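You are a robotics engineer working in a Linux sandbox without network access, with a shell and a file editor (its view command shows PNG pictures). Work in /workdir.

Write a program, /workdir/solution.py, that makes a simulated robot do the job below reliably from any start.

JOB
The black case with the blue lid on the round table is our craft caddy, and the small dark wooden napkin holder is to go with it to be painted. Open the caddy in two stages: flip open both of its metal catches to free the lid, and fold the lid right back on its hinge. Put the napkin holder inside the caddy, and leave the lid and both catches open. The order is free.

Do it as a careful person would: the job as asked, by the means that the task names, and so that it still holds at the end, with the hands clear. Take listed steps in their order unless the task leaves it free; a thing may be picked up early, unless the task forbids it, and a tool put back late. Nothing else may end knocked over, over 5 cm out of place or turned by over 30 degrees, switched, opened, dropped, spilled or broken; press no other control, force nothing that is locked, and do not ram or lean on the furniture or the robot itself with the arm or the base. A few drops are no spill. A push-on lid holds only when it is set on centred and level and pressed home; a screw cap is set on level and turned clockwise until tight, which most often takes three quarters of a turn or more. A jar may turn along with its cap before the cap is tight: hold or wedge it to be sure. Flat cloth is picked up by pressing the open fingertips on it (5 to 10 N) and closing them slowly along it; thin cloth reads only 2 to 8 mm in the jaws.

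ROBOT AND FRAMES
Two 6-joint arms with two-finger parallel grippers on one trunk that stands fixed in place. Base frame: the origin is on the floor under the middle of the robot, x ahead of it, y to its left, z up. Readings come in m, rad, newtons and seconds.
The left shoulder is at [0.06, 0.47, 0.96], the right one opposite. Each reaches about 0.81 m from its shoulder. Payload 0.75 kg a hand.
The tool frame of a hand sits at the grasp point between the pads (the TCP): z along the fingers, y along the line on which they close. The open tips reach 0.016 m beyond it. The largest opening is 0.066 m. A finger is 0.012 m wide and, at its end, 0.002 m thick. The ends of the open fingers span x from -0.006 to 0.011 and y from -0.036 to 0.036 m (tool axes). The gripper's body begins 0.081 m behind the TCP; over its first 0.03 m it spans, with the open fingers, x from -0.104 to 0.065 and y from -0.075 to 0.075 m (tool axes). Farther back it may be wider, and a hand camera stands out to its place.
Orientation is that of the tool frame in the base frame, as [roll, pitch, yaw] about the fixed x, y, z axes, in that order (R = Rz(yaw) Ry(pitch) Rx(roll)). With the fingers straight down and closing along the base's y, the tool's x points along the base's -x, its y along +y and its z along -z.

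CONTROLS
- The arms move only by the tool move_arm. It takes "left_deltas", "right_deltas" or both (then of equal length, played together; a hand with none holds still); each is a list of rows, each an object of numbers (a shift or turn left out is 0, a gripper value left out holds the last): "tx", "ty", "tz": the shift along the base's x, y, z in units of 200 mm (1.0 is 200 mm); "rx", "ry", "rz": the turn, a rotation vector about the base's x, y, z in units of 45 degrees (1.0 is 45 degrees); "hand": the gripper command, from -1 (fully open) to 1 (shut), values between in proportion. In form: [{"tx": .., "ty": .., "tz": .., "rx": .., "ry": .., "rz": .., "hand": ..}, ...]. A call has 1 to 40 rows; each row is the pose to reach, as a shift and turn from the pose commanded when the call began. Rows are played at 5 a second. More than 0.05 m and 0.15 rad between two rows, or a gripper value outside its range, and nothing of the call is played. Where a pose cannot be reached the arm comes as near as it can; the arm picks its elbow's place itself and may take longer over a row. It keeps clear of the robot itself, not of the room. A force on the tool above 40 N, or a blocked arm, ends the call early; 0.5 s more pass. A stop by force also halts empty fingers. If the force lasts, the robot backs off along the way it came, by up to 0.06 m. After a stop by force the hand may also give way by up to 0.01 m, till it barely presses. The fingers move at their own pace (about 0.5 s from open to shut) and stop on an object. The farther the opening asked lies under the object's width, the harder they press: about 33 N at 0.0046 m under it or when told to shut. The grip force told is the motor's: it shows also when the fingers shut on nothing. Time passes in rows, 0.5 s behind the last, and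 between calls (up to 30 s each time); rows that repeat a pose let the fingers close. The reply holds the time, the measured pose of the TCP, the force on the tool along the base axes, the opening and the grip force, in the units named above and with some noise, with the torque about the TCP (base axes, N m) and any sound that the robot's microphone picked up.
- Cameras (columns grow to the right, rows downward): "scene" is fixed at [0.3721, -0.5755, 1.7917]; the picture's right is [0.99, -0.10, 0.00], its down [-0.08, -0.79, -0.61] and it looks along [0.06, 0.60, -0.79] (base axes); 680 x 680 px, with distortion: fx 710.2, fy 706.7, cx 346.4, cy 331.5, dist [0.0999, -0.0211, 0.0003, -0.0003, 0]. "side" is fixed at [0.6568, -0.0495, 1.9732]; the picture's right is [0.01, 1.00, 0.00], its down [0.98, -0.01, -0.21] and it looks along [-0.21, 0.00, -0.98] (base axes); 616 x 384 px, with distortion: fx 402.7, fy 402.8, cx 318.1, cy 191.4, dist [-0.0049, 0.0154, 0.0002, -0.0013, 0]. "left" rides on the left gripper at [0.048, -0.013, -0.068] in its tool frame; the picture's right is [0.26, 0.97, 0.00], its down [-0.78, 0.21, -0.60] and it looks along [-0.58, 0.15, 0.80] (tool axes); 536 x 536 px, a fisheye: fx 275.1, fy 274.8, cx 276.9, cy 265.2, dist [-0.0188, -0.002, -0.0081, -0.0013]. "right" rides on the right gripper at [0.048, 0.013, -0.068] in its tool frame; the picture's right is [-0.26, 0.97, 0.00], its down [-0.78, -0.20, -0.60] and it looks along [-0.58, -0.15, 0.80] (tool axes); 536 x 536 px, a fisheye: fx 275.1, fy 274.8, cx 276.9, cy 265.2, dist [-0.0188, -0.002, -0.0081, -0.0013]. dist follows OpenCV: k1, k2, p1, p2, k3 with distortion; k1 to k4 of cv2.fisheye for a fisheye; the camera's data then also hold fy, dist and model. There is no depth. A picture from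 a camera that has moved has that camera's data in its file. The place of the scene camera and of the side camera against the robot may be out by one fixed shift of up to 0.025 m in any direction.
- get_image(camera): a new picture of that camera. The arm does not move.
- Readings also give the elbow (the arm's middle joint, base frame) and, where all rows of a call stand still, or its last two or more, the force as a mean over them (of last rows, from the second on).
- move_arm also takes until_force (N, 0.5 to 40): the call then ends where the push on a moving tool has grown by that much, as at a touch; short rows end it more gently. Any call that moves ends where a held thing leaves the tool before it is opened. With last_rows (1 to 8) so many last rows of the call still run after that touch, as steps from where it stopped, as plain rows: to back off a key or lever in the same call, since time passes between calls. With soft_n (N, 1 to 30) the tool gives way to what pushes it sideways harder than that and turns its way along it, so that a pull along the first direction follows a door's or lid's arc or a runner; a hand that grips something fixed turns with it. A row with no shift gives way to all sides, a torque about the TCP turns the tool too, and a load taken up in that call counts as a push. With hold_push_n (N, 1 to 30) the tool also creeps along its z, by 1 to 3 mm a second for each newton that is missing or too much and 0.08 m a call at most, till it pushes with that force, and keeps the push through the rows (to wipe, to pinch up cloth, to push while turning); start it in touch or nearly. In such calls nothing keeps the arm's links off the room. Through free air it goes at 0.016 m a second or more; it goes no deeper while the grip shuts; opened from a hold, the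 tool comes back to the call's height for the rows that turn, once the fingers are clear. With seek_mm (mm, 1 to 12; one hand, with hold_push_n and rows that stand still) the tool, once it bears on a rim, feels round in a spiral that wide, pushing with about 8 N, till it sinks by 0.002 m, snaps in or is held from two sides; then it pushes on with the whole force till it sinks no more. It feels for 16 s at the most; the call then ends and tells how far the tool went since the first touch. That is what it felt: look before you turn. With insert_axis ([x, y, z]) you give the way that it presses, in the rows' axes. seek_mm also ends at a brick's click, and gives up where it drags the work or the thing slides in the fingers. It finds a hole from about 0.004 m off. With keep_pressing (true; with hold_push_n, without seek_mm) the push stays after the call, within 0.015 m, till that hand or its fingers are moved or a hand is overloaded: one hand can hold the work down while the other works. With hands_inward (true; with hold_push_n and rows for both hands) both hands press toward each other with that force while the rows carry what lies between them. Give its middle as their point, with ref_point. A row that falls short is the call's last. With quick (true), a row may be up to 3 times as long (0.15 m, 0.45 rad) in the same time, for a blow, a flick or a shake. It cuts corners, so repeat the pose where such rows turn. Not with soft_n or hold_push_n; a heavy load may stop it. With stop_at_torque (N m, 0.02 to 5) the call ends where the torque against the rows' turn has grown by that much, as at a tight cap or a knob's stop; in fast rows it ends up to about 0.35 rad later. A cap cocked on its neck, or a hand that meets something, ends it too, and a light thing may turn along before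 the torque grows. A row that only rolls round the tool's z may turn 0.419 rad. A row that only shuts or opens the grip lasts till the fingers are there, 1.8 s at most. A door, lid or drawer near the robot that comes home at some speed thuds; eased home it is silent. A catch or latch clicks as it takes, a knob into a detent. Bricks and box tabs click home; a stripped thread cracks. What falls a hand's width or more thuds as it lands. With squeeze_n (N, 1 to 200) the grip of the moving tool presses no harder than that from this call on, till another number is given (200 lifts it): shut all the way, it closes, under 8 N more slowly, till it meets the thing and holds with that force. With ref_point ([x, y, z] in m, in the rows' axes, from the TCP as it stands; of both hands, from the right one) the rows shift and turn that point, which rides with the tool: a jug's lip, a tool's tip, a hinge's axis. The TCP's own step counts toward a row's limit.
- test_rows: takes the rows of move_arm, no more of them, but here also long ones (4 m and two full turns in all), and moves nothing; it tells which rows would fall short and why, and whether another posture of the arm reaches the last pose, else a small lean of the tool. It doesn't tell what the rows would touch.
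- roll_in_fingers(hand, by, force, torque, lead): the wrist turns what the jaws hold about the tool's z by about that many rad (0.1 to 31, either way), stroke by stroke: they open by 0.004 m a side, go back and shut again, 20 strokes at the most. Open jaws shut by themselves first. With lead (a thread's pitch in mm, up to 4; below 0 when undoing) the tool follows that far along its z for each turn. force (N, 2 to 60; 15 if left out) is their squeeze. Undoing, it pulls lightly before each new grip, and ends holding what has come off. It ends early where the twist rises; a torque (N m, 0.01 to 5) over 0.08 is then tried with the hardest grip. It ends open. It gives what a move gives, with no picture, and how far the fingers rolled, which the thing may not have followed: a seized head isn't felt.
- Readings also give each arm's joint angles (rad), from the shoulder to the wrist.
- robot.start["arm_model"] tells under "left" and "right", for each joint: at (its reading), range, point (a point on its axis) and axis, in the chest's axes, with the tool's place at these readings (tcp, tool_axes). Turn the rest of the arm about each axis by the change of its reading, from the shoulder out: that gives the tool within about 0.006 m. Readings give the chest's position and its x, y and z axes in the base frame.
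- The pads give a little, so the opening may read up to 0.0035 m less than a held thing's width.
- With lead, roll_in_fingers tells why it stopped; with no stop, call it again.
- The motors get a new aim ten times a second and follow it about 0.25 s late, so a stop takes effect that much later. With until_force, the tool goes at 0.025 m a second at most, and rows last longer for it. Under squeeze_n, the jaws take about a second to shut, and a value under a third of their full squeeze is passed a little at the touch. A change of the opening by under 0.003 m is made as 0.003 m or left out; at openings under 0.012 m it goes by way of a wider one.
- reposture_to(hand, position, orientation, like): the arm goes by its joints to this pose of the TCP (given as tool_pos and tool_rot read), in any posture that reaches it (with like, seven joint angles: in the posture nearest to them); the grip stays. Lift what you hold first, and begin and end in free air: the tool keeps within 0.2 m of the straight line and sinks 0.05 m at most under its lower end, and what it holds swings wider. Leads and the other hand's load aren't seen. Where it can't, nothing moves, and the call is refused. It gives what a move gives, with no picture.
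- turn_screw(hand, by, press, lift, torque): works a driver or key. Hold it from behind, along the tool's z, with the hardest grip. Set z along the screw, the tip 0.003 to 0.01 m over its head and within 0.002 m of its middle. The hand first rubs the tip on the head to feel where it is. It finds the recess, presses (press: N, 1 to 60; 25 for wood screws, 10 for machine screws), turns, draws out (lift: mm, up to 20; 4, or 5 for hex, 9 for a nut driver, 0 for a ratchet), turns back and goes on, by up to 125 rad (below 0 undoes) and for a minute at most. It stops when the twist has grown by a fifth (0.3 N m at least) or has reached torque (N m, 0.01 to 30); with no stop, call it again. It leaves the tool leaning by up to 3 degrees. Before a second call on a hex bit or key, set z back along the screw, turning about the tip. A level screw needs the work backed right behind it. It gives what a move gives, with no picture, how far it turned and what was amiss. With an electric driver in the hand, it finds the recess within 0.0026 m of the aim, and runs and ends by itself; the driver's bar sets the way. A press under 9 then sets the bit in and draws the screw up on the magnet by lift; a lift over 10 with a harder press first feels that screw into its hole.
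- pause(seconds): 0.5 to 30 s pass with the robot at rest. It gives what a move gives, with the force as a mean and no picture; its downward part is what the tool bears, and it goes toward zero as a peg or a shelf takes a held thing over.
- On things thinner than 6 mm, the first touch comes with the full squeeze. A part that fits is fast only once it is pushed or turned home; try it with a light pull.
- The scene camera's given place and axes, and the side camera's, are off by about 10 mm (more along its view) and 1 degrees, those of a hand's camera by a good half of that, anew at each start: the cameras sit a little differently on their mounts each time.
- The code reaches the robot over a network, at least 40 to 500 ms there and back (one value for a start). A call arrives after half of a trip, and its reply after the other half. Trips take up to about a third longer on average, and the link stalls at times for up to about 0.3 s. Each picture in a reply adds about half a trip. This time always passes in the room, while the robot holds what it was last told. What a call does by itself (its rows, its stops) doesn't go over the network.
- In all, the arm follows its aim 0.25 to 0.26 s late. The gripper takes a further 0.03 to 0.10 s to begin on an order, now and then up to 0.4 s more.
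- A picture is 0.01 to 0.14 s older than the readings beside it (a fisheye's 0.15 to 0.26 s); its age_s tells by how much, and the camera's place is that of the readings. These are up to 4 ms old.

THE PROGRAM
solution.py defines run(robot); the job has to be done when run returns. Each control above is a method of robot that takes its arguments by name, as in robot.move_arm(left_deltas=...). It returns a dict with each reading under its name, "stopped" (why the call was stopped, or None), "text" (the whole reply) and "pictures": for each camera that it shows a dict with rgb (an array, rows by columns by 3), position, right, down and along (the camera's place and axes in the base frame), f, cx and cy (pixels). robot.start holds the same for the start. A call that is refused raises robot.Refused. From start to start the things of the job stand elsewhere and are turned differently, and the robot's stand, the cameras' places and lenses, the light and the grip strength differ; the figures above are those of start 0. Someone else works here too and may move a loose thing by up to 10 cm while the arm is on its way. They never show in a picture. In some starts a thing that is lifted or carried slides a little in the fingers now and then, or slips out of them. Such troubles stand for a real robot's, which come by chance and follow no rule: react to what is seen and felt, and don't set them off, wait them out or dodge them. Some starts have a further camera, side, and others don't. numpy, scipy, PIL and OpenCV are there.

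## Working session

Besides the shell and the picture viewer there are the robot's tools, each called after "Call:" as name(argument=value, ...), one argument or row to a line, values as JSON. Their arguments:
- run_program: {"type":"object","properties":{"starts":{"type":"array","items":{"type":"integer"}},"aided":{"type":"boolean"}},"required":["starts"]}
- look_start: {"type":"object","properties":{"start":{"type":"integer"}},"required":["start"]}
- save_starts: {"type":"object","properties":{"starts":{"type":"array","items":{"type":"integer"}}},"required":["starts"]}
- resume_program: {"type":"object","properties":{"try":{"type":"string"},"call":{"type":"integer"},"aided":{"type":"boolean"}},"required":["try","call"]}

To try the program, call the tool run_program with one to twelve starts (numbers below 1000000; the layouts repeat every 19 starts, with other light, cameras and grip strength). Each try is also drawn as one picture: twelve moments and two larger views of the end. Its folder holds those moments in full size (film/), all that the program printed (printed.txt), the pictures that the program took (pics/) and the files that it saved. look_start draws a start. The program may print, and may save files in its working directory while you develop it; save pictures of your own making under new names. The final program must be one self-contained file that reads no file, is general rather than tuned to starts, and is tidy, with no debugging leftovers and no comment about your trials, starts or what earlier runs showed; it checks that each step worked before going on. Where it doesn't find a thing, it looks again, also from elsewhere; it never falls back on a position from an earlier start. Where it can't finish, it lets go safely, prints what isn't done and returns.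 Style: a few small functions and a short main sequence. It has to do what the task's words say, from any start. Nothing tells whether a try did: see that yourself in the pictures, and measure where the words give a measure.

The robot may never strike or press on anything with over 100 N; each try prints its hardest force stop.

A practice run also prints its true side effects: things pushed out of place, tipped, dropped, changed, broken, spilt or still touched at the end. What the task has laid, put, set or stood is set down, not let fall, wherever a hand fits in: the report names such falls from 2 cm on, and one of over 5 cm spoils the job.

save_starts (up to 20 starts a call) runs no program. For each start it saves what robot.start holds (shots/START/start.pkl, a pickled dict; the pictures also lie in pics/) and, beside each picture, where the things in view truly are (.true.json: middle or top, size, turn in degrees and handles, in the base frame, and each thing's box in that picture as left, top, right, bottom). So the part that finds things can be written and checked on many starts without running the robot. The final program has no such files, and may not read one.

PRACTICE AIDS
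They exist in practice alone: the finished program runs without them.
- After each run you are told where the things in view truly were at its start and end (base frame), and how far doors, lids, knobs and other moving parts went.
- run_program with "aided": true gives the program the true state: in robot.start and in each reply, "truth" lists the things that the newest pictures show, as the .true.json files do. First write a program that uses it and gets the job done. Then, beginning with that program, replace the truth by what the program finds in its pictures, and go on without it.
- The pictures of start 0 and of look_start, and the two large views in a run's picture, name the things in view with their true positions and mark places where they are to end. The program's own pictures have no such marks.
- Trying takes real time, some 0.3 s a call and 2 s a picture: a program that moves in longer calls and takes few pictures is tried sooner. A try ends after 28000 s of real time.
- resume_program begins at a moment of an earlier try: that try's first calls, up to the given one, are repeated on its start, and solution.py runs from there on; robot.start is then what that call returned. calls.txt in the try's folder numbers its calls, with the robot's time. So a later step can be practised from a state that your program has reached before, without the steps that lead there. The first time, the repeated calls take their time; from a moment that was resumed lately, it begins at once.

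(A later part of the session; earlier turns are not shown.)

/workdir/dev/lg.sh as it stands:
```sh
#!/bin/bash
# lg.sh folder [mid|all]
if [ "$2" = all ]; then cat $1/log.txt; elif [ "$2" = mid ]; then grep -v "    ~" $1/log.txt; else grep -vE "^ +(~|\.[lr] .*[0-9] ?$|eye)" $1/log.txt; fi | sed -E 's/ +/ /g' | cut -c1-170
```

```bash
cd /workdir; for s in 308 309 313; do ls runs/047_start$s/pics/*.png | xargs -n1 basename | sed 's/.png//' | tail -26 | tr '\n' ' '; echo; done; for s in 308 309 313; do dev/lg.sh runs/048_start$s | grep -E "nearby|held|hand_over" | cut -c1-95; done
```

```text
070_scene 073_scene 074_right 082_scene 083_side 084_scene 085_scene 086_scene 087_side 090_left 098_scene 099_scene 100_side 103_left 106_left 114_left 117_left 119_right 127_right 134_scene 135_right 136_right 141_right 148_right 149_scene 150_scene 
089_scene 090_left 099_scene 103_scene 108_scene 109_left 115_scene 116_side 117_scene 118_scene 119_scene 121_left 132_scene 133_scene 136_left 143_left 147_scene 148_left 149_left 155_left 162_left 163_scene 165_scene 166_left 172_scene 173_scene 
088_scene 089_right 095_scene 099_scene 102_scene 103_right 116_scene 117_side 118_scene 119_scene 120_scene 122_left 130_scene 131_scene 134_left 142_left 145_left 147_right 155_right 160_scene 161_right 162_right 167_right 174_right 175_scene 176_scene 
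 nearby #75 m0.81 [-0.8 5.2 -7.4] [-1.4 -1.9 0.9] TRUE 95 95 105 too[0.54, -0.168, 0.891]-31.0/
 held #81 m0.78 tilt 2 tip [ 26 -22 34] was [ 20 -22 38] turn 1 [506 259 891] [0.511, 0.267, 0.
== hand_over #81
 held #83 m0.74 tilt 4 tip [ 26 -22 35] was [ 26 -22 34] turn 4 [390 122 925] [0.395, 0.122, 0.
 nearby #85 m0.90 [5.4 4.8 5.3] [-1.9 2.9 -0.3] TRUE 95 95 105 too[0.54, -0.168, 0.891]-31.0/0 
 held #92 m0.87 tilt 2 tip [-19 22 39] was [-20 22 38] turn 1 [386 130 931] [0.393, 0.123, 0.92
 held #98 m0.91 tilt 8 tip [-19 22 41] was [-19 22 39] turn 8 [ 531 -159 1017] [0.539, -0.168, 
 held #100 m0.91 tilt 8 tip [-19 22 41] was [-19 22 41] turn 0 [ 531 -159 1017] [0.539, -0.168,
 held #103 m0.89 tilt 1 tip [-19 22 41] was [-19 22 41] turn 0 [ 556 -175 1019] [0.563, -0.184,
 held #108 m0.82 tilt 0 tip [-18 22 41] was [-19 22 41] turn 0 [ 558 -173 870] [0.565, -0.182, 
 nearby #108 m0.90 [0.6 0.5 1.1] [0.7 0.1 1. ] TRUE 95 95 105 too[0.501, 0.043, 0.891]176.0/0 n
 held #115 m0.84 tilt 1 tip [ 9 -21 37] was [ 10 -21 38] turn 0 [499 312 897] [0.498, 0.322, 0.
 held #119 m0.86 tilt 0 tip [ 9 -21 37] was [ 9 -21 37] turn 0 [ 420 39 1022] [0.425, 0.048, 1.
 held #124 m0.73 tilt 0 tip [ 9 -21 37] was [ 9 -21 37] turn 0 [421 39 873] [0.427, 0.048, 0.87
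 nearby #108 m0.92 [4.5 2.3 1.4] [-1.9 0.4 -2.5] TRUE 95 95 105 too[0.507, -0.285, 0.891]166.0/
 held #116 m0.88 tilt 2 tip [17 21 39] was [20 21 38] turn 0 [529 259 898] [0.528, 0.259, 0.895
== hand_over #116
 held #118 m0.73 tilt 0 tip [17 21 39] was [17 21 39] turn 0 [430 60 928] [0.431, 0.062, 0.925]
 nearby #120 m0.88 [ 3.9 -10.9 -4.3] [ 3.1 -0.2 1. ] TRUE 95 95 105 too[0.507, -0.285, 0.891]16
 held #127 m0.93 tilt 3 tip [-19 -22 36] was [-20 -21 38] turn 0 [442 56 925] [0.431, 0.062, 0.
 held #132 m0.82 tilt 0 tip [-19 -21 36] was [-19 -22 36] turn 0 [ 520 -271 1021] [0.512, -0.26
 held #137 m0.89 tilt 0 tip [-19 -21 36] was [-19 -21 36] turn 0 [ 521 -269 872] [0.511, -0.264
```

```bash
cd /workdir && wc -l src/*.py && cat src/3_planning.py
```

```text
   97 src/1_geometry.py
  304 src/2_models.py
  531 src/3_planning.py
  201 src/4_arm.py
  577 src/5_job.py
 1710 total


# ---------------------------------------------------------------- kinematics and clearance

SHOULDER = {"left": np.array([0.06, 0.47, 0.96]), "right": np.array([0.06, -0.47, 0.96])}
OTHER = {"left": "right", "right": "left"}
UPPER_ARM, FOREARM, WRIST = 0.3058, 0.3, 0.2
PARKED = np.array([0, -19, 62, 0, 104, 0.0])
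DOWN = spin(V, 180.0)
WIDE = 0.066
IMPOSSIBLE, HANDOVER = np.inf, 4
ROUND_THE_INSIDE = [(-1, 1, -1, -0.095), (-1, 1, 0.095, 1), (-1, -0.191, -1, 1), (0.191, 1, -1, 1)]

Plan = namedtuple("Plan", "cost side path")


def joints(side, T):
    """Joint angles that put the tool at T, and the distance from shoulder to wrist."""
    w = T[..., :3, 3] - WRIST * T[..., :3, 2] - SHOULDER[side]
    stretch = norm(w, axis=-1)
    d = np.clip(stretch, 0.05, UPPER_ARM + FOREARM - 1e-4)
    waist = np.degrees(np.arctan2(w[..., 1], w[..., 0]))
    lift = np.degrees(np.arccos(w[..., 2] / stretch)
                      - np.arccos((UPPER_ARM**2 + d**2 - FOREARM**2) / (2 * UPPER_ARM * d)))
    elbow = np.degrees(np.arccos((d**2 - UPPER_ARM**2 - FOREARM**2) / (2 * UPPER_ARM * FOREARM)))
    M = spin(V, -lift - elbow) @ spin(UP, -waist) @ T
    wrist = np.degrees([np.arctan2(M[..., 1, 2], M[..., 0, 2]), np.arccos(np.clip(M[..., 2, 2], -1, 1)),
                        np.arctan2(M[..., 2, 1], -M[..., 2, 0])])
    return np.stack([waist, lift, elbow, *wrist], -1), stretch


def links(side, q):
    """Poses of elbow and tool at the joint angles q."""
    q = np.moveaxis(q, -1, 0)
    elbow = shift(SHOULDER[side]) @ spin(UP, q[0]) @ spin(V, q[1]) @ shift(UPPER_ARM * UP) @ spin(V, q[2])
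    return elbow, elbow @ shift(FOREARM * UP) @ spin(UP, q[3]) @ spin(V, q[4]) @ spin(UP, q[5]) @ shift(WRIST * UP)


def ridges(width, depths):
    """Points on the outer edges of the fingers, so far behind their ends."""
    return np.array([(x, s * (width / 2 + 0.002 + 0.4 * d), 0.0155 - d) for d in depths for s in (-1, 1)
                     for x in (-0.0006 - 0.33 * d, 0.0093 + 0.22 * d)])


def hand_points(width, free_depth):
    """Points that outline the hand, leaving out the fingers' last free_depth."""
    half = max(0.06, width / 2 + 0.042)
    return np.vstack([ridges(width, np.linspace(free_depth, 0.07, 4)),
                      grid(np.linspace(-0.04, 0.035, 4), np.linspace(-half, half, 6), [-0.111, -0.091, -0.072]),
                      grid([-0.104, -0.075], [-0.023, 0.023], [-0.13, -0.105, -0.081]),
                      grid([0.065], [-0.03, 0, 0.03], [-0.085, -0.06])])


def distance(points, blocks):
    """Distance from points (..., n, 3) to the nearest of the blocks, each a pose and two corners."""
    nearest = np.inf
    for T, low, high in blocks:
        p = apply(inv(T), points)
        x, y, z = np.moveaxis(np.maximum(low - p, p - high), -1, 0)
        outside = np.sqrt(np.maximum(x, 0)**2 + np.maximum(y, 0)**2 + np.maximum(z, 0)**2)
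        nearest = np.minimum(nearest, outside + np.minimum(np.maximum(np.maximum(x, y), z), 0))
    return nearest


def excess(x, easy, limit):
    """A cost that grows from 0 at easy to 1 at the limit, and steeply over the little that is possible beyond."""
    e = np.maximum((x - easy) / (limit - easy), 0)
    return np.where(e > 1.12, IMPOSSIBLE, e**2 + 60 * np.maximum(e - 1, 0))


def squares(options, *scales):
    """The cost of the first columns of the options being off zero, each on its own scale."""
    return ((options[:, :len(scales)] / scales)**2).sum(1)


def strain(side, paths):
    """How near each path (..., poses, 4, 4) comes to the limits of the arm."""
    q, stretch = joints(side, paths)
    jump = np.abs(np.diff(q, axis=-2, prepend=q[..., :1, :])).max(-1)
    terms = [3 * excess(stretch, 0.53, 0.593), excess(stretch, 0.26, 0.19), excess(q[..., 1], 68, 79),
             excess(q[..., 4], 35, 14), excess(q[..., 4], 105, 120), excess(jump, 50, 100),
             excess(np.abs(q[..., 3]), 120, 165), excess(np.abs(q[..., 5]), 120, 165)]
    return sum(t.max(-1) for t in terms)


def arm_gap(side, paths, blocks):
    """Clearance of forearm and wrist at each pose."""
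    elbow, _ = links(side, joints(side, paths)[0])
    spine = [apply(elbow, np.outer(np.linspace(0, FOREARM, 7), UP)), apply(paths, np.outer([-0.17, -0.14], UP))]
    return distance(np.concatenate(spine, -2), blocks).min(-1) - 0.04


def room(side, paths, blocks, hand, margin=0.025):
    """Clearance at each pose, in margins; the nearer the fingertips, the less of it is needed."""
    wanted = np.clip(0.2 * np.abs(hand[:, 2] - 0.0155), 0.005, margin)
    return np.minimum((distance(apply(paths, hand), blocks) / wanted).min(-1), arm_gap(side, paths, blocks) / margin)


def costs(side, paths, blocks, width, preference=0.0):
    """The cost of each path; clearance is only worked out for paths within reach."""
    cost = strain(side, paths) + preference
    good = cost < IMPOSSIBLE
    if good.any():
        cost[good] += 3 * excess(room(side, paths[good], blocks, hand_points(width, 0.025)).min(-1), 1, 0.25)
    return cost


def best(paths, blocks, width, preference, hands):
    """The cheapest path for any of the hands. They are given with their mishaps, which make them dearer."""
    plans = []
    for side, mishaps in hands.items():
        cost = (1 + mishaps) * costs(side, paths, blocks, width, preference) + 1.5 * mishaps
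        plans.append(Plan(cost.min(), side, paths[cost.argmin()]))
    return min(plans, key=lambda p: p.cost)


def feasible(plan, what):
    if plan.cost == IMPOSSIBLE:
        raise Setback(f"{what} is out of reach")
    return plan


class Scene:
    """Where the things stand. For planning, caddy and lid may hold one value for each pose of a path."""

    def __init__(self):
        self.caddy = self.home = self.holder = None
        self.catches, self.lid, self.clutter = dict.fromkeys(CATCHES, 0.0), 0.0, []
        self.mishaps = Counter()

    def hands(self, sides=SHOULDER):
        return {side: self.mishaps[side] for side in sides}

    def but(self, **changes):
        other = copy.copy(self)
        vars(other).update(changes)
        return other

    def but_catch(self, u):
        return self.but(catches={k: a for k, a in self.catches.items() if k != u})

    def shape(self):
        """The caddy as it should look. A half open lid stands at no exact angle, so it only counts as hiding things."""
        body, *rest = caddy_shape(self.catches, self.lid)
        return [body] + placed(np.eye(4), rest, None if self.lid in (0, LID_OPEN) else IGNORED)

    def astray(self):
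        return (apart(self.caddy, self.home) > (0.035, 22)).any()

    def in_caddy(self, point):
        return self.lid == LID_OPEN and (np.abs(apply(inv(self.caddy), point)) < (0.2, 0.104, RIM)).all()

    def catch_block(self, u):
        return self.caddy @ catch_turn(u, self.catches[u]), (-0.02, -0.13, 0.1), (0.02, HOOK_EDGE, 0.188)

    def loose_blocks(self):
        holder = [] if self.holder is None else [(self.holder, *HOLDER_BOUNDS)]
        return holder + [(shift(p), (-0.02, -0.02, -0.02), (0.02, 0.02, 0.025)) for p in self.clutter]

    def blocks(self, height=0.04, hollow=False):
        """What the arms keep clear of: the table up to that height, the trunk, the wall and the things."""
        blocks = self.loose_blocks() + [(np.eye(4), *corners) for corners in [
            ((-9, -9, -9), (9, 9, TABLE + (0.2 if self.caddy is None else height))),
            ((-9, -9, -9), (0.21, 9, 0.9)), ((0.2, 0.62, -9), (9, 9, 9))]]
        if self.caddy is not None:
            top = self.caddy @ lid_turn(self.lid)
            parts = ROUND_THE_INSIDE if hollow else [(-0.2, 0.2, -0.104, 0.106)]
            blocks += [(top, (-0.2, -0.102, 0.124), (0.2, 0.104, LID_TOP)),
                       (top, (-0.08, -0.01, LID_TOP), (0.08, 0.01, 0.195))]
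            blocks += [(self.caddy, (a, c, 0), (b, d, RIM)) for a, b, c, d in parts]
            blocks += map(self.catch_block, self.catches)
        return blocks


def reachable(side, poses):
    return list(joints(side, poses[strain(side, poses[:, None]) < IMPOSSIBLE])[0])


def detours(side, T):
    """Joint angles near T that are drawn back, sideways or up."""
    q = joints(side, T)[0]
    home = (SHOULDER[side] - T[:3, 3]) * [1, 1, 0]
    home /= norm(home)
    ways = np.array([UP, home, -T[:3, 2], 0.7 * (home + UP), np.cross(UP, home), np.cross(home, UP)])
    drawn = [q + k * (PARKED - q) * [0, 1, 1, 0, wrist, 0] for k, wrist in ((0.5, 0), (1, 0), (1, 1))]
    return reachable(side, shift(np.vstack([0.07 * ways, 0.16 * ways])) @ T) + drawn


def stations(side, start, goal):
    """Joint angles on, over and beside the straight way."""
    ways = shift(grid((-0.16, -0.08, 0), [0], (0, 0.06, 0.14, 0.3)))
    return reachable(side, (ways[:, None] @ blend(start, goal, np.linspace(0, 1, 5))).reshape(-1, 4, 4))


def from_edge(T):
    return TABLE_RADIUS - norm(T[..., :2, 3] - TABLE_MIDDLE, axis=-1)


def hazard(holder):
    """How bad it would be if the holder fell from there."""
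    return 8 * (holder[..., 2, 3] - TABLE) + 60 * np.clip(0.1 - from_edge(holder), 0, 0.1) + 3 * (1 - holder[..., 2, 2])


def route(side, start, goal, blocks, opening, load=None):
    """A short way by the joints from start to goal, well clear of the blocks; with a load, low over the table."""
    def gap(poses):
        return np.minimum(distance(apply(poses, hand), blocks).min(-1), arm_gap(side, poses, blocks))

    hand, margin, ends = hand_points(opening, 0), 0.06, np.array([start, goal])
    if load is not None:
        hand, margin = np.vstack([hand, apply(load, HOLDER_POINTS)]), 0.045
    nodes = np.array([*joints(side, ends)[0], *detours(side, start), *detours(side, goal),
                      *stations(side, start, goal)])
    legs = links(side, np.linspace(nodes[:, None], nodes, 13, axis=2))[1]
    length = 0.02 + norm(np.diff(legs[..., :3, 3], axis=2), axis=-1).sum(2)
    length += 0.001 * np.abs(nodes[:, None] - nodes).max(2)
    from_ends = norm(legs[..., None, :3, 3] - ends[:, :3, 3], axis=-1)
    wanted = np.minimum(margin, (gap(ends) + 5 * margin * from_ends).min(-1))
    cramped = np.maximum(wanted[:, 0, 0] - gap(legs[:, 0, 0]), 0)
    lack, checked = np.maximum(cramped[:, None], cramped), np.zeros(length.shape, bool)
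    length *= 1 if load is None else (1 + hazard(legs @ load).mean(2)) / 3
    while True:
        before = dijkstra(length * (1 + 15 * lack) + 1500 * lack**2, indices=1, return_predecessors=True)[1]
        chain = [0]
        while chain[-1] != 1:
            chain.append(before[chain[-1]])
        used = chain[1:], chain[:-1]
        if checked[used].all():
            return np.concatenate(legs[used[::-1]][:, 1:])
        lack[used], checked[used] = np.maximum(wanted[used] - gap(legs[used]), 0).max(1), True


# ---------------------------------------------------------------- the manoeuvres, in the caddy's frame

TIP = np.array([0.0045, 0, 0.0155])
CLOSED_TIP = ridges(0, np.linspace(0, 0.03, 31))


def release_path(u, skew, lean, roll):
    """Above the catch, then shut fingertips on the lid right behind its hook, the outer one tilted up."""
    R = spin(UP, skew) @ spin(U, -11.0) @ spin(V, lean) @ DOWN @ spin(UP, roll)
    points = apply(R, CLOSED_TIP)
    low = points[:, 2].min()
    beside_hook = points[points[:, 2] < low + 0.005]
    x, y, _ = beside_hook[beside_hook[:, 1].argmin()]
    on_lid = shift([u - x - 0.01 * np.sin(np.radians(skew)), HOOK_EDGE + 0.0045 - y, LID_TOP - low]) @ R
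    return shift([(0, -0.03, 0.025) - 0.06 * R[:3, 2], (0, 0, 0.011), (0, 0, 0)]) @ on_lid


def fold_path(u, lean, outward, roll):
    """Two strokes: against the hook to open it half way, then down the inside of its plate."""
    R = spin(U, outward) @ spin(V, lean) @ DOWN @ spin(UP, roll)
    corners = apply(R, CLOSED_TIP[:4])
    tip = corners.mean(0) * [1, 1, 0] + corners.min(0) * UP
    way = [(-0.091, 0.197), (-0.091, 0.183), (-0.112, 0.175), (-0.135, 0.172), (-0.155, 0.162), (-0.15, 0.195),
           (-0.122, 0.195), (-0.124, 0.175), (-0.126, 0.16), (-0.145, 0.143), (-0.16, 0.122), (-0.164, 0.088),
           (-0.155, 0.17)]
    way = np.array([(u, v, z) for v, z in way]) - tip
    above = way[0] + (0, -0.035, 0.01) - 0.06 * R[:3, 2]
    return shift([above, *way, above]) @ R


LIP_ANGLES = np.array([0, 0, 0, 0, 8, 18, 30, 42, 54, 66, 78, 86.0])


def lip_path(u, yaw, swing, pitch, roll):
    """Shut fingertips under the lid's lip, pressed lightly into its corner while the lid swings up."""
    t = np.minimum(LIP_ANGLES / 70, 1)
    R = spin(UP, yaw + t * swing) @ spin(U, 90 - pitch - 8 * t) @ DOWN @ spin(UP, roll + 90)
    lid = lid_turn(LIP_ANGLES)
    points = apply(inv(lid) @ R, CLOSED_TIP) - inv(lid)[:, None, :3, 3]
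    front = points[..., 1].max(1)
    top = np.where(points[..., 1] > front[:, None] - 0.006, points[..., 2], -1).max(1)
    inward = np.interp(LIP_ANGLES, [0, 42, 54, 78], [0.002, 0.008, 0.014, 0.035])
    where = np.column_stack([u - points[:, :4, 0].mean(1), -0.104 + inward - front, 0.127 - top])
    where[:3] += [(0, -0.05, 0.04), (0, -0.022, -0.012), (0, 0, -0.012)]
    R[:, :3, 3] = apply(lid, where[:, None])[:, 0]
    return R


def handle_grip(u, lean, rock, roll, back):
    """Fingers across the carrying handle, or so far back from there."""
    return (shift([u, 0, 0.1913]) @ spin(U, rock) @ spin(V, lean) @ DOWN @ spin(UP, roll)
            @ shift(np.multiply.outer(0.011 - back, UP) - TIP))


HANDLE_ANGLES = np.array([0, 0, 0, 10, 25, 40, 55, 70, 86, 96, LID_OPEN, LID_OPEN])


def handle_path(u, lean, lean_end, lead, roll):
    """The lid swung by its handle to past its balance; from there on the hand only draws back."""
    rock = np.interp(HANDLE_ANGLES, [0, 40, 86, LID_OPEN], [-lead, -0.75 * lead, -0.75 * lead, 22 - 0.75 * lead])
    back = np.array([0.085, 0.04, 0, 0, 0, 0, 0, 0, 0, 0.006, 0.014, 0.05])
    leans = np.interp(HANDLE_ANGLES, [0, 86], [lean, lean_end])
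    return lid_turn(HANDLE_ANGLES) @ handle_grip(u, leans, rock, roll, back)


def push_path(angles, u, lean, outward, roll):
    """Shut fingertips against the inside of the lid's front edge while it stands at those angles."""
    tips = apply(lid_turn(angles), [(u, -0.08, 0.115)])[:, 0]
    tips[[0, -1], 2] += 0.05
    return shift(tips) @ spin(U, outward) @ spin(V, lean) @ DOWN @ spin(UP, roll) @ shift(-TIP)


def plan_release(scene, u):
    options = grid(range(-30, 31, 10), range(-32, 33, 8), (0, 180))
    paths = scene.caddy @ np.array([release_path(u, *o) for o in options])
    camera_under = np.maximum(-paths[:, 0, 2, 0], 0)
    return best(paths, scene.but_catch(u).blocks(), 0.02, squares(options, 20, 35) + 3 * camera_under, scene.hands())


def plan_fold(scene, u):
    options = grid(range(-54, 55, 6), (-6, 0, 8, 16, 24), (0, 90, 180, 270))
    paths = scene.caddy @ np.array([fold_path(u, *o) for o in options])
    edgewise = options[:, 2] % 180 > 0
    return best(paths, scene.but_catch(u).blocks(), 0, squares(options, 50, 30) + 0.5 * edgewise, scene.hands())


def plan_lip(scene, sides):
    options = grid((-0.014, 0, 0.014), range(-40, 41, 10), (-30, 0, 30), (8, 16), (0, 90, 180, 270))
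    paths = scene.caddy @ np.array([lip_path(*o) for o in options])
    blocks = scene.but(lid=np.where(LIP_ANGLES > 50, LID_OPEN, LIP_ANGLES)).blocks()
    return best(paths, blocks, 0, squares(options, 0.02, 35, 50, 14), scene.hands(sides))


def plan_handle(scene, sides):
    """With a firm grip the arm works against the hinge as well, so its strain counts twice."""
    options = grid((-0.035, 0, 0.035), range(-48, 49, 8), range(-48, 49, 8), (0, 12), (0, 180))
    u, lean, lean_end, lead = options[:, :4].T
    sensible = (np.abs(lean - lean_end) <= 24) & (u * lean >= 0)
    preference = (u / 0.06)**2 + (lean / 60)**2 + ((lean - lean_end) / 40)**2 + (lead / 25)**2
    paths = scene.caddy @ np.array([handle_path(*o) for o in options[sensible]])
    plan = best(paths, scene.but(lid=HANDLE_ANGLES).blocks(), 0.03, preference[sensible], scene.hands(sides))
    return plan._replace(cost=plan.cost + strain(plan.side, plan.path))


def plan_push(scene, sides):
    angles = np.array([scene.lid - 15, scene.lid - 15, scene.lid, 80, 90, 100, 100])
    options = grid((-0.14, -0.06, 0, 0.06, 0.14), range(-60, 61, 15), range(-30, 91, 15), (0, 90, 180, 270))
    paths = scene.caddy @ np.array([push_path(angles, *o) for o in options])
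    blocks = scene.but(lid=np.maximum(angles + 4, scene.lid)).blocks()
    return best(paths, blocks, 0, squares(options, 0.2, 60, 90), scene.hands(sides))


def plan_hold(scene, target, holds, width, preference):
    """The best of the holds: three poses that lead onto the caddy, and two that leave it at the target."""
    stands = np.array([scene.caddy] * 3 + [target] * 2)
    blocks = scene.but(caddy=stands).blocks(0.02)
    return best(stands @ holds, blocks, width, preference, scene.hands(scene.free_sides()))


def plan_haul(scene, target):
    """Sliding the caddy by its handle."""
    options = grid((-0.04, 0, 0.04), range(-48, 49, 8), range(-24, 25, 8), (0, 180))
    holds = np.array([handle_grip(*o, np.array([0.085, 0.04, 0, 0, 0.06])) for o in options])
    return plan_hold(scene, target, holds, 0.03, squares(options, 0.06, 60, 20))


def wall_holds(spot, way, options):
    """Holds with the fingertips on that spot of the caddy's side, for each yaw (from that way), pitch and roll."""
    yaw, pitch, roll = options.T
    tips = (shift(spot) @ spin(UP, yaw + np.degrees(np.arctan2(way[1], way[0])))
            @ spin(V, 90 + pitch) @ spin(UP, roll) @ shift(-TIP))
    return shift(np.outer((0.06, 0, 0, 0, 0), UP)) @ tips[:, None] @ shift(np.outer((-0.06, -0.025, 0, 0, -0.05), UP))


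def plan_tug(scene, target):
    """Sliding the caddy by the lid's lip, pinched from above and below."""
    options = grid(range(-40, 41, 10), (4, 10, 16), (90, 270))
    askew = np.degrees(np.arccos(abs(heading(scene.caddy, target) @ V))) + 2 * apart(scene.caddy, target)[1]
    preference = 2 + 2 * excess(askew, 10, 35) + squares(options, 35, 14)
    return plan_hold(scene, target, wall_holds((0, -0.102, 0.13), V, options), 0.022, preference)


def plan_shove(scene, target):
    """Sliding the caddy with the shut fingertips against the side that faces away from the target."""
    way = heading(scene.caddy, target)
    shares = np.abs(way) / (0.197, 0.101, 1)
    options = grid(range(-60, 61, 15), range(15, 61, 15), (0, 90, 180, 270))
    askew = np.degrees(np.arccos(abs(way[shares.argmax()])))
    preference = 2 * excess(askew, 10, 30) + squares(options, 50, 60)
    return plan_hold(scene, target, wall_holds(0.08 * UP - way / shares.max(), way, options), 0, preference)


def crowding(scene, target):
    """The cost of the caddy coming near the table's edge, the trunk or other things on its way to the target."""
    way = np.array(between(scene.caddy, target, 0.03, 0.1))
    swept = apply(way, grid(np.linspace(-0.197, 0.197, 21), np.linspace(-0.1, 0.1, 11), [0.02])).reshape(-1, 3)
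    catch_ends = np.vstack([apply(way @ catch_turn(u, a), CATCH[-1].points) for u, a in scene.catches.items()])
    body_gap, catch_gap = (np.min(distance(points, scene.loose_blocks())) for points in (swept, catch_ends))
    return (excess(from_edge(target), 0.14, 0.08) + excess(swept[:, 0].min(), 0.27, 0.22)
            + 3 * excess(body_gap, 0.07, 0.015) + 8 * excess(catch_gap, 0.05, -0.025))


def plan_return(scene):
    """The cost of shoving the open caddy toward its home, and where to: straight there, or along one of its axes."""
    astray = apply(inv(scene.caddy), scene.home[:3, 3])
    targets = scene.caddy @ shift(astray * [(1, 1, 0), (1, 0.5, 0), (0.5, 1, 0), (1, 0, 0), (0, 1, 0)])
    cost = [plan_shove(scene, T).cost + crowding(scene, T) + (apart(T, scene.home)[0] / 0.015)**2 for T in targets]
    return min(cost), targets[np.argmin(cost)]


def plan_view(scene, side, eye, point):
    """A pose from which the hand camera looks down on the point, if possible with nothing in between."""
    far, around, tilt, roll = grid((0.24, 0.32, 0.42), range(0, 360, 20), (10, 25, 40, 55), range(-90, 91, 45)).T
    cameras = (shift(point) @ spin(UP, around) @ spin(V, tilt) @ shift(np.outer(far, UP)) @ DOWN
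               @ spin(UP, roll + 90) @ spin(U, -12.0))
    sight = np.linspace(cameras[:, :3, 3], point + 0.02 * UP, 30, axis=1)
    hidden = distance(sight, scene.but(holder=None).blocks(0, hollow=scene.in_caddy(point))).min(1) < 0
    return best((cameras @ eye)[:, None], scene.blocks(), WIDE, (far / 0.3)**2 + (tilt / 45)**2 + 5 * hidden, {side: 0})


# ---------------------------------------------------------------- the napkin holder's way, in its own frame

PIVOTS, SLANTS = (0, 12, 24, 36, 48), np.array([0, 15, 28])
AJAR = 0.04


def plate_grip(lean, plate, roll):
    """Fingers on one plate of the holder, leaning along it."""
    x, z = (0.02, 0.038) if abs(lean) < 90 else (0.03, 0.054)
    spot = -x * np.clip(lean / 30, -1, 1), 0.0215 * plate, z
    return shift(spot) @ spin(V, -lean) @ DOWN @ spin(UP, roll) @ shift(-TIP)


GRIPS = np.array([plate_grip(*g) for g in grid([*range(-75, 76, 15), -135, -120, 120, 135], (-1, 1), (0, 180))])


def pick_path(holder, grip, slant=0):
    """A look from above, and three poses going in on the plate, slanting in from its outside."""
    outward = np.cross(grip[:3, 1] * np.sign(grip[1, 1] * grip[1, 3]), grip[:3, 2])
    tool = holder @ spin(outward, slant, grip[:3, 3]) @ grip
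    axis, lean = np.cross(UP, tool[:3, 2]) + 1e-9, np.degrees(np.arccos(np.clip(-tool[2, 2], -1, 1)))
    look = spin(axis / norm(axis), lean / 2, tool[:3, 3]) @ tool
    return np.array([look @ shift(-0.105 * UP), *tool @ shift(np.outer((-0.06, -0.016, 0), UP))])


def plan_lift(scene, side, tool, load):
    """Off the table; and aside first, if the holder stands close to something or under a catch."""
    aside = grid(*[np.linspace(-0.06, 0.06, 7)] * 2, [0])
    paths = shift(aside[:, None] * [[0.4], [1], [1]] + np.outer((0.003, 0.006, 0.03), UP)) @ tool
    lack = np.maximum(0.045 - distance(apply(paths @ load, HOLDER_POINTS), scene.blocks(-1)).min(2), 0)
    dislike = 100 * lack.sum(1) + 20 * norm(aside, axis=1) + 50 * np.maximum(0.08 - from_edge(paths[:, 1] @ load), 0)
    return best(paths, scene.blocks(-1), 0.007, dislike, {side: 0})


def toil(side, A, B):
    """The cost of carrying something from tool poses A to B."""
    return (np.abs(joints(side, A)[0] - joints(side, B)[0]).max(-1) / 120)**2


def plan_place(scene, side, grip, pivots=(0,)):
    """The way down to the caddy's floor with that grip. The floor may turn the holder by one of the pivots."""
    spots = grid(np.linspace(-0.125, 0.125, 11), (-0.04, -0.02, 0, 0.02, 0.04), [FLOOR], range(0, 360, 15))
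    stands, ahead, plans = shift(spots[:, :3]) @ spin(UP, spots[:, 3]), np.copysign(1, grip[0, 2]), []
    for pivot in pivots:
        outline = grid((-0.05, 0.05 + 0.0013 * pivot), (-0.025, 0.025), [0]) * ahead
        gap = ((0.19, 0.094) - np.abs(apply(stands, outline))[..., :2]).min((1, 2))
        paths = (scene.caddy @ shift(np.outer((0.15 + 0.001 * pivot, 0.075, 0), UP)) @ stands[gap > 0.02, None]
                 @ spin(V, ahead * pivot, apply(grip, TIP)) @ grip)
        preference = excess(gap[gap > 0.02], 0.045, 0.02) + pivot / 8
        plans.append(best(paths, scene.blocks(0, hollow=True), 0.03, preference, {side: 0}))
    return min(plans, key=lambda p: p.cost)


def free_places(scene, ys, heights, near):
    """Clear upright poses of the holder on or over the table, and how little each is liked."""
    spots = grid(np.arange(0.35, 0.56, 0.04), ys, TABLE + np.array(heights), range(0, 360, 30))
    stands = shift(spots[:, :3]) @ spin(UP, spots[:, 3])
    dislike = (excess(distance(apply(stands, HOLDER_POINTS), scene.blocks(-1)).min(1), 0.06, 0.035)
               + excess(from_edge(stands), 0.18, 0.06)
               + 12 * (spots[:, 2] - TABLE - heights[0]) + (norm(spots[:, :2] - near[:2, 3], axis=1) / 0.25)**2)
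    return stands[dislike < IMPOSSIBLE], dislike[dislike < IMPOSSIBLE]


def plan_put_back(scene, side, grip, near):
    stands, dislike = free_places(scene, np.arange(-0.48, 0.41, 0.04), [0], near)
    paths = shift(np.outer((0.07, 0.05, 0), UP)) @ stands[:, None] @ grip
    return best(paths, scene.blocks(0), 0.03, dislike, {side: 0})


def pair_costs(grips):
    """How near two hands come to each other, for each of these grips of one and each grip of the other."""
    hand = hand_points(0.03, 0)
    gaps = np.array([[cdist(a, b).min() for b in apply(GRIPS, hand)] for a in apply(grips, hand)])
    return np.where(grips[:, :3, 2] @ GRIPS[:, :3, 2].T > 0.2, IMPOSSIBLE, 4 * excess(gaps, 0.055, 0.024))


def meeting_costs(side, stands, blocks, grips, ends):
    """The cost of each grip at each meeting place, and of the way between there and that grip's end pose."""
    going_in = shift([-0.08 * UP, 0 * UP])
    return np.array([costs(side, stands[:, None] @ grip @ going_in, blocks, AJAR, toil(side, stands @ grip, end))
                     for grip, end in zip(grips, ends)])


def plan_delivery(scene, side, holder, grips, pivots=(0,)):
    """For each of that hand's grips: the cost of getting the holder from that pose into the open caddy,
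    and the other hand's grip and the meeting place if it has to change hands."""
    scene, plans = scene.but(lid=LID_OPEN, holder=None), []
    for grip in grips:
        cost, _, path = plan_place(scene, side, grip, pivots)
        plans.append((cost + toil(side, holder @ grip, path[0]), None, None))
    if min(p[0] for p in plans) < HANDOVER:
        return plans
    pairs = pair_costs(grips)
    places = {j: p for j in np.flatnonzero(pairs.min(0) < IMPOSSIBLE)
              if (p := plan_place(scene, OTHER[side], GRIPS[j])).cost < IMPOSSIBLE}
    if places:
        takes = list(places)
        stands, dislike = free_places(scene, np.arange(-0.18, 0.25, 0.06), (0.06, 0.17, 0.26), scene.caddy)
        take = meeting_costs(OTHER[side], stands, scene.blocks(0), GRIPS[takes], [p.path[0] for p in places.values()])
        take += [[p.cost] for p in places.values()]
        for i, give in enumerate(meeting_costs(side, stands, scene.blocks(0), grips, holder @ grips)):
            total = HANDOVER + dislike + give + take + pairs[i, takes, None]
            j, k = np.unravel_index(total.argmin(), total.shape)
            plans[i] = min(plans[i], (total[j, k], GRIPS[takes[j]], stands[k]), key=lambda p: p[0])
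    return plans


def plan_pick(scene, sides):
    """The cost, hand, grip and slant that serve best for the holder's whole way."""
    plans = [(IMPOSSIBLE, None, None, None)]
    paths = np.array([[pick_path(scene.holder, grip, slant) for slant in SLANTS] for grip in GRIPS])
    for side in sides:
        cost = costs(side, paths, scene.but(holder=None).blocks(0), AJAR, 1.5 * (1 + paths[..., 3, 2, 2]) + SLANTS / 4)
        grips, cost = (a[cost.min(1) < IMPOSSIBLE] for a in (GRIPS, cost))
        if len(grips):
            cost += [p[:1] for p in plan_delivery(scene, side, scene.holder, grips)]
            i, j = np.unravel_index(cost.argmin(), cost.shape)
            plans.append((cost[i, j], side, grips[i], SLANTS[j]))
    return min(plans, key=lambda p: p[0])
```

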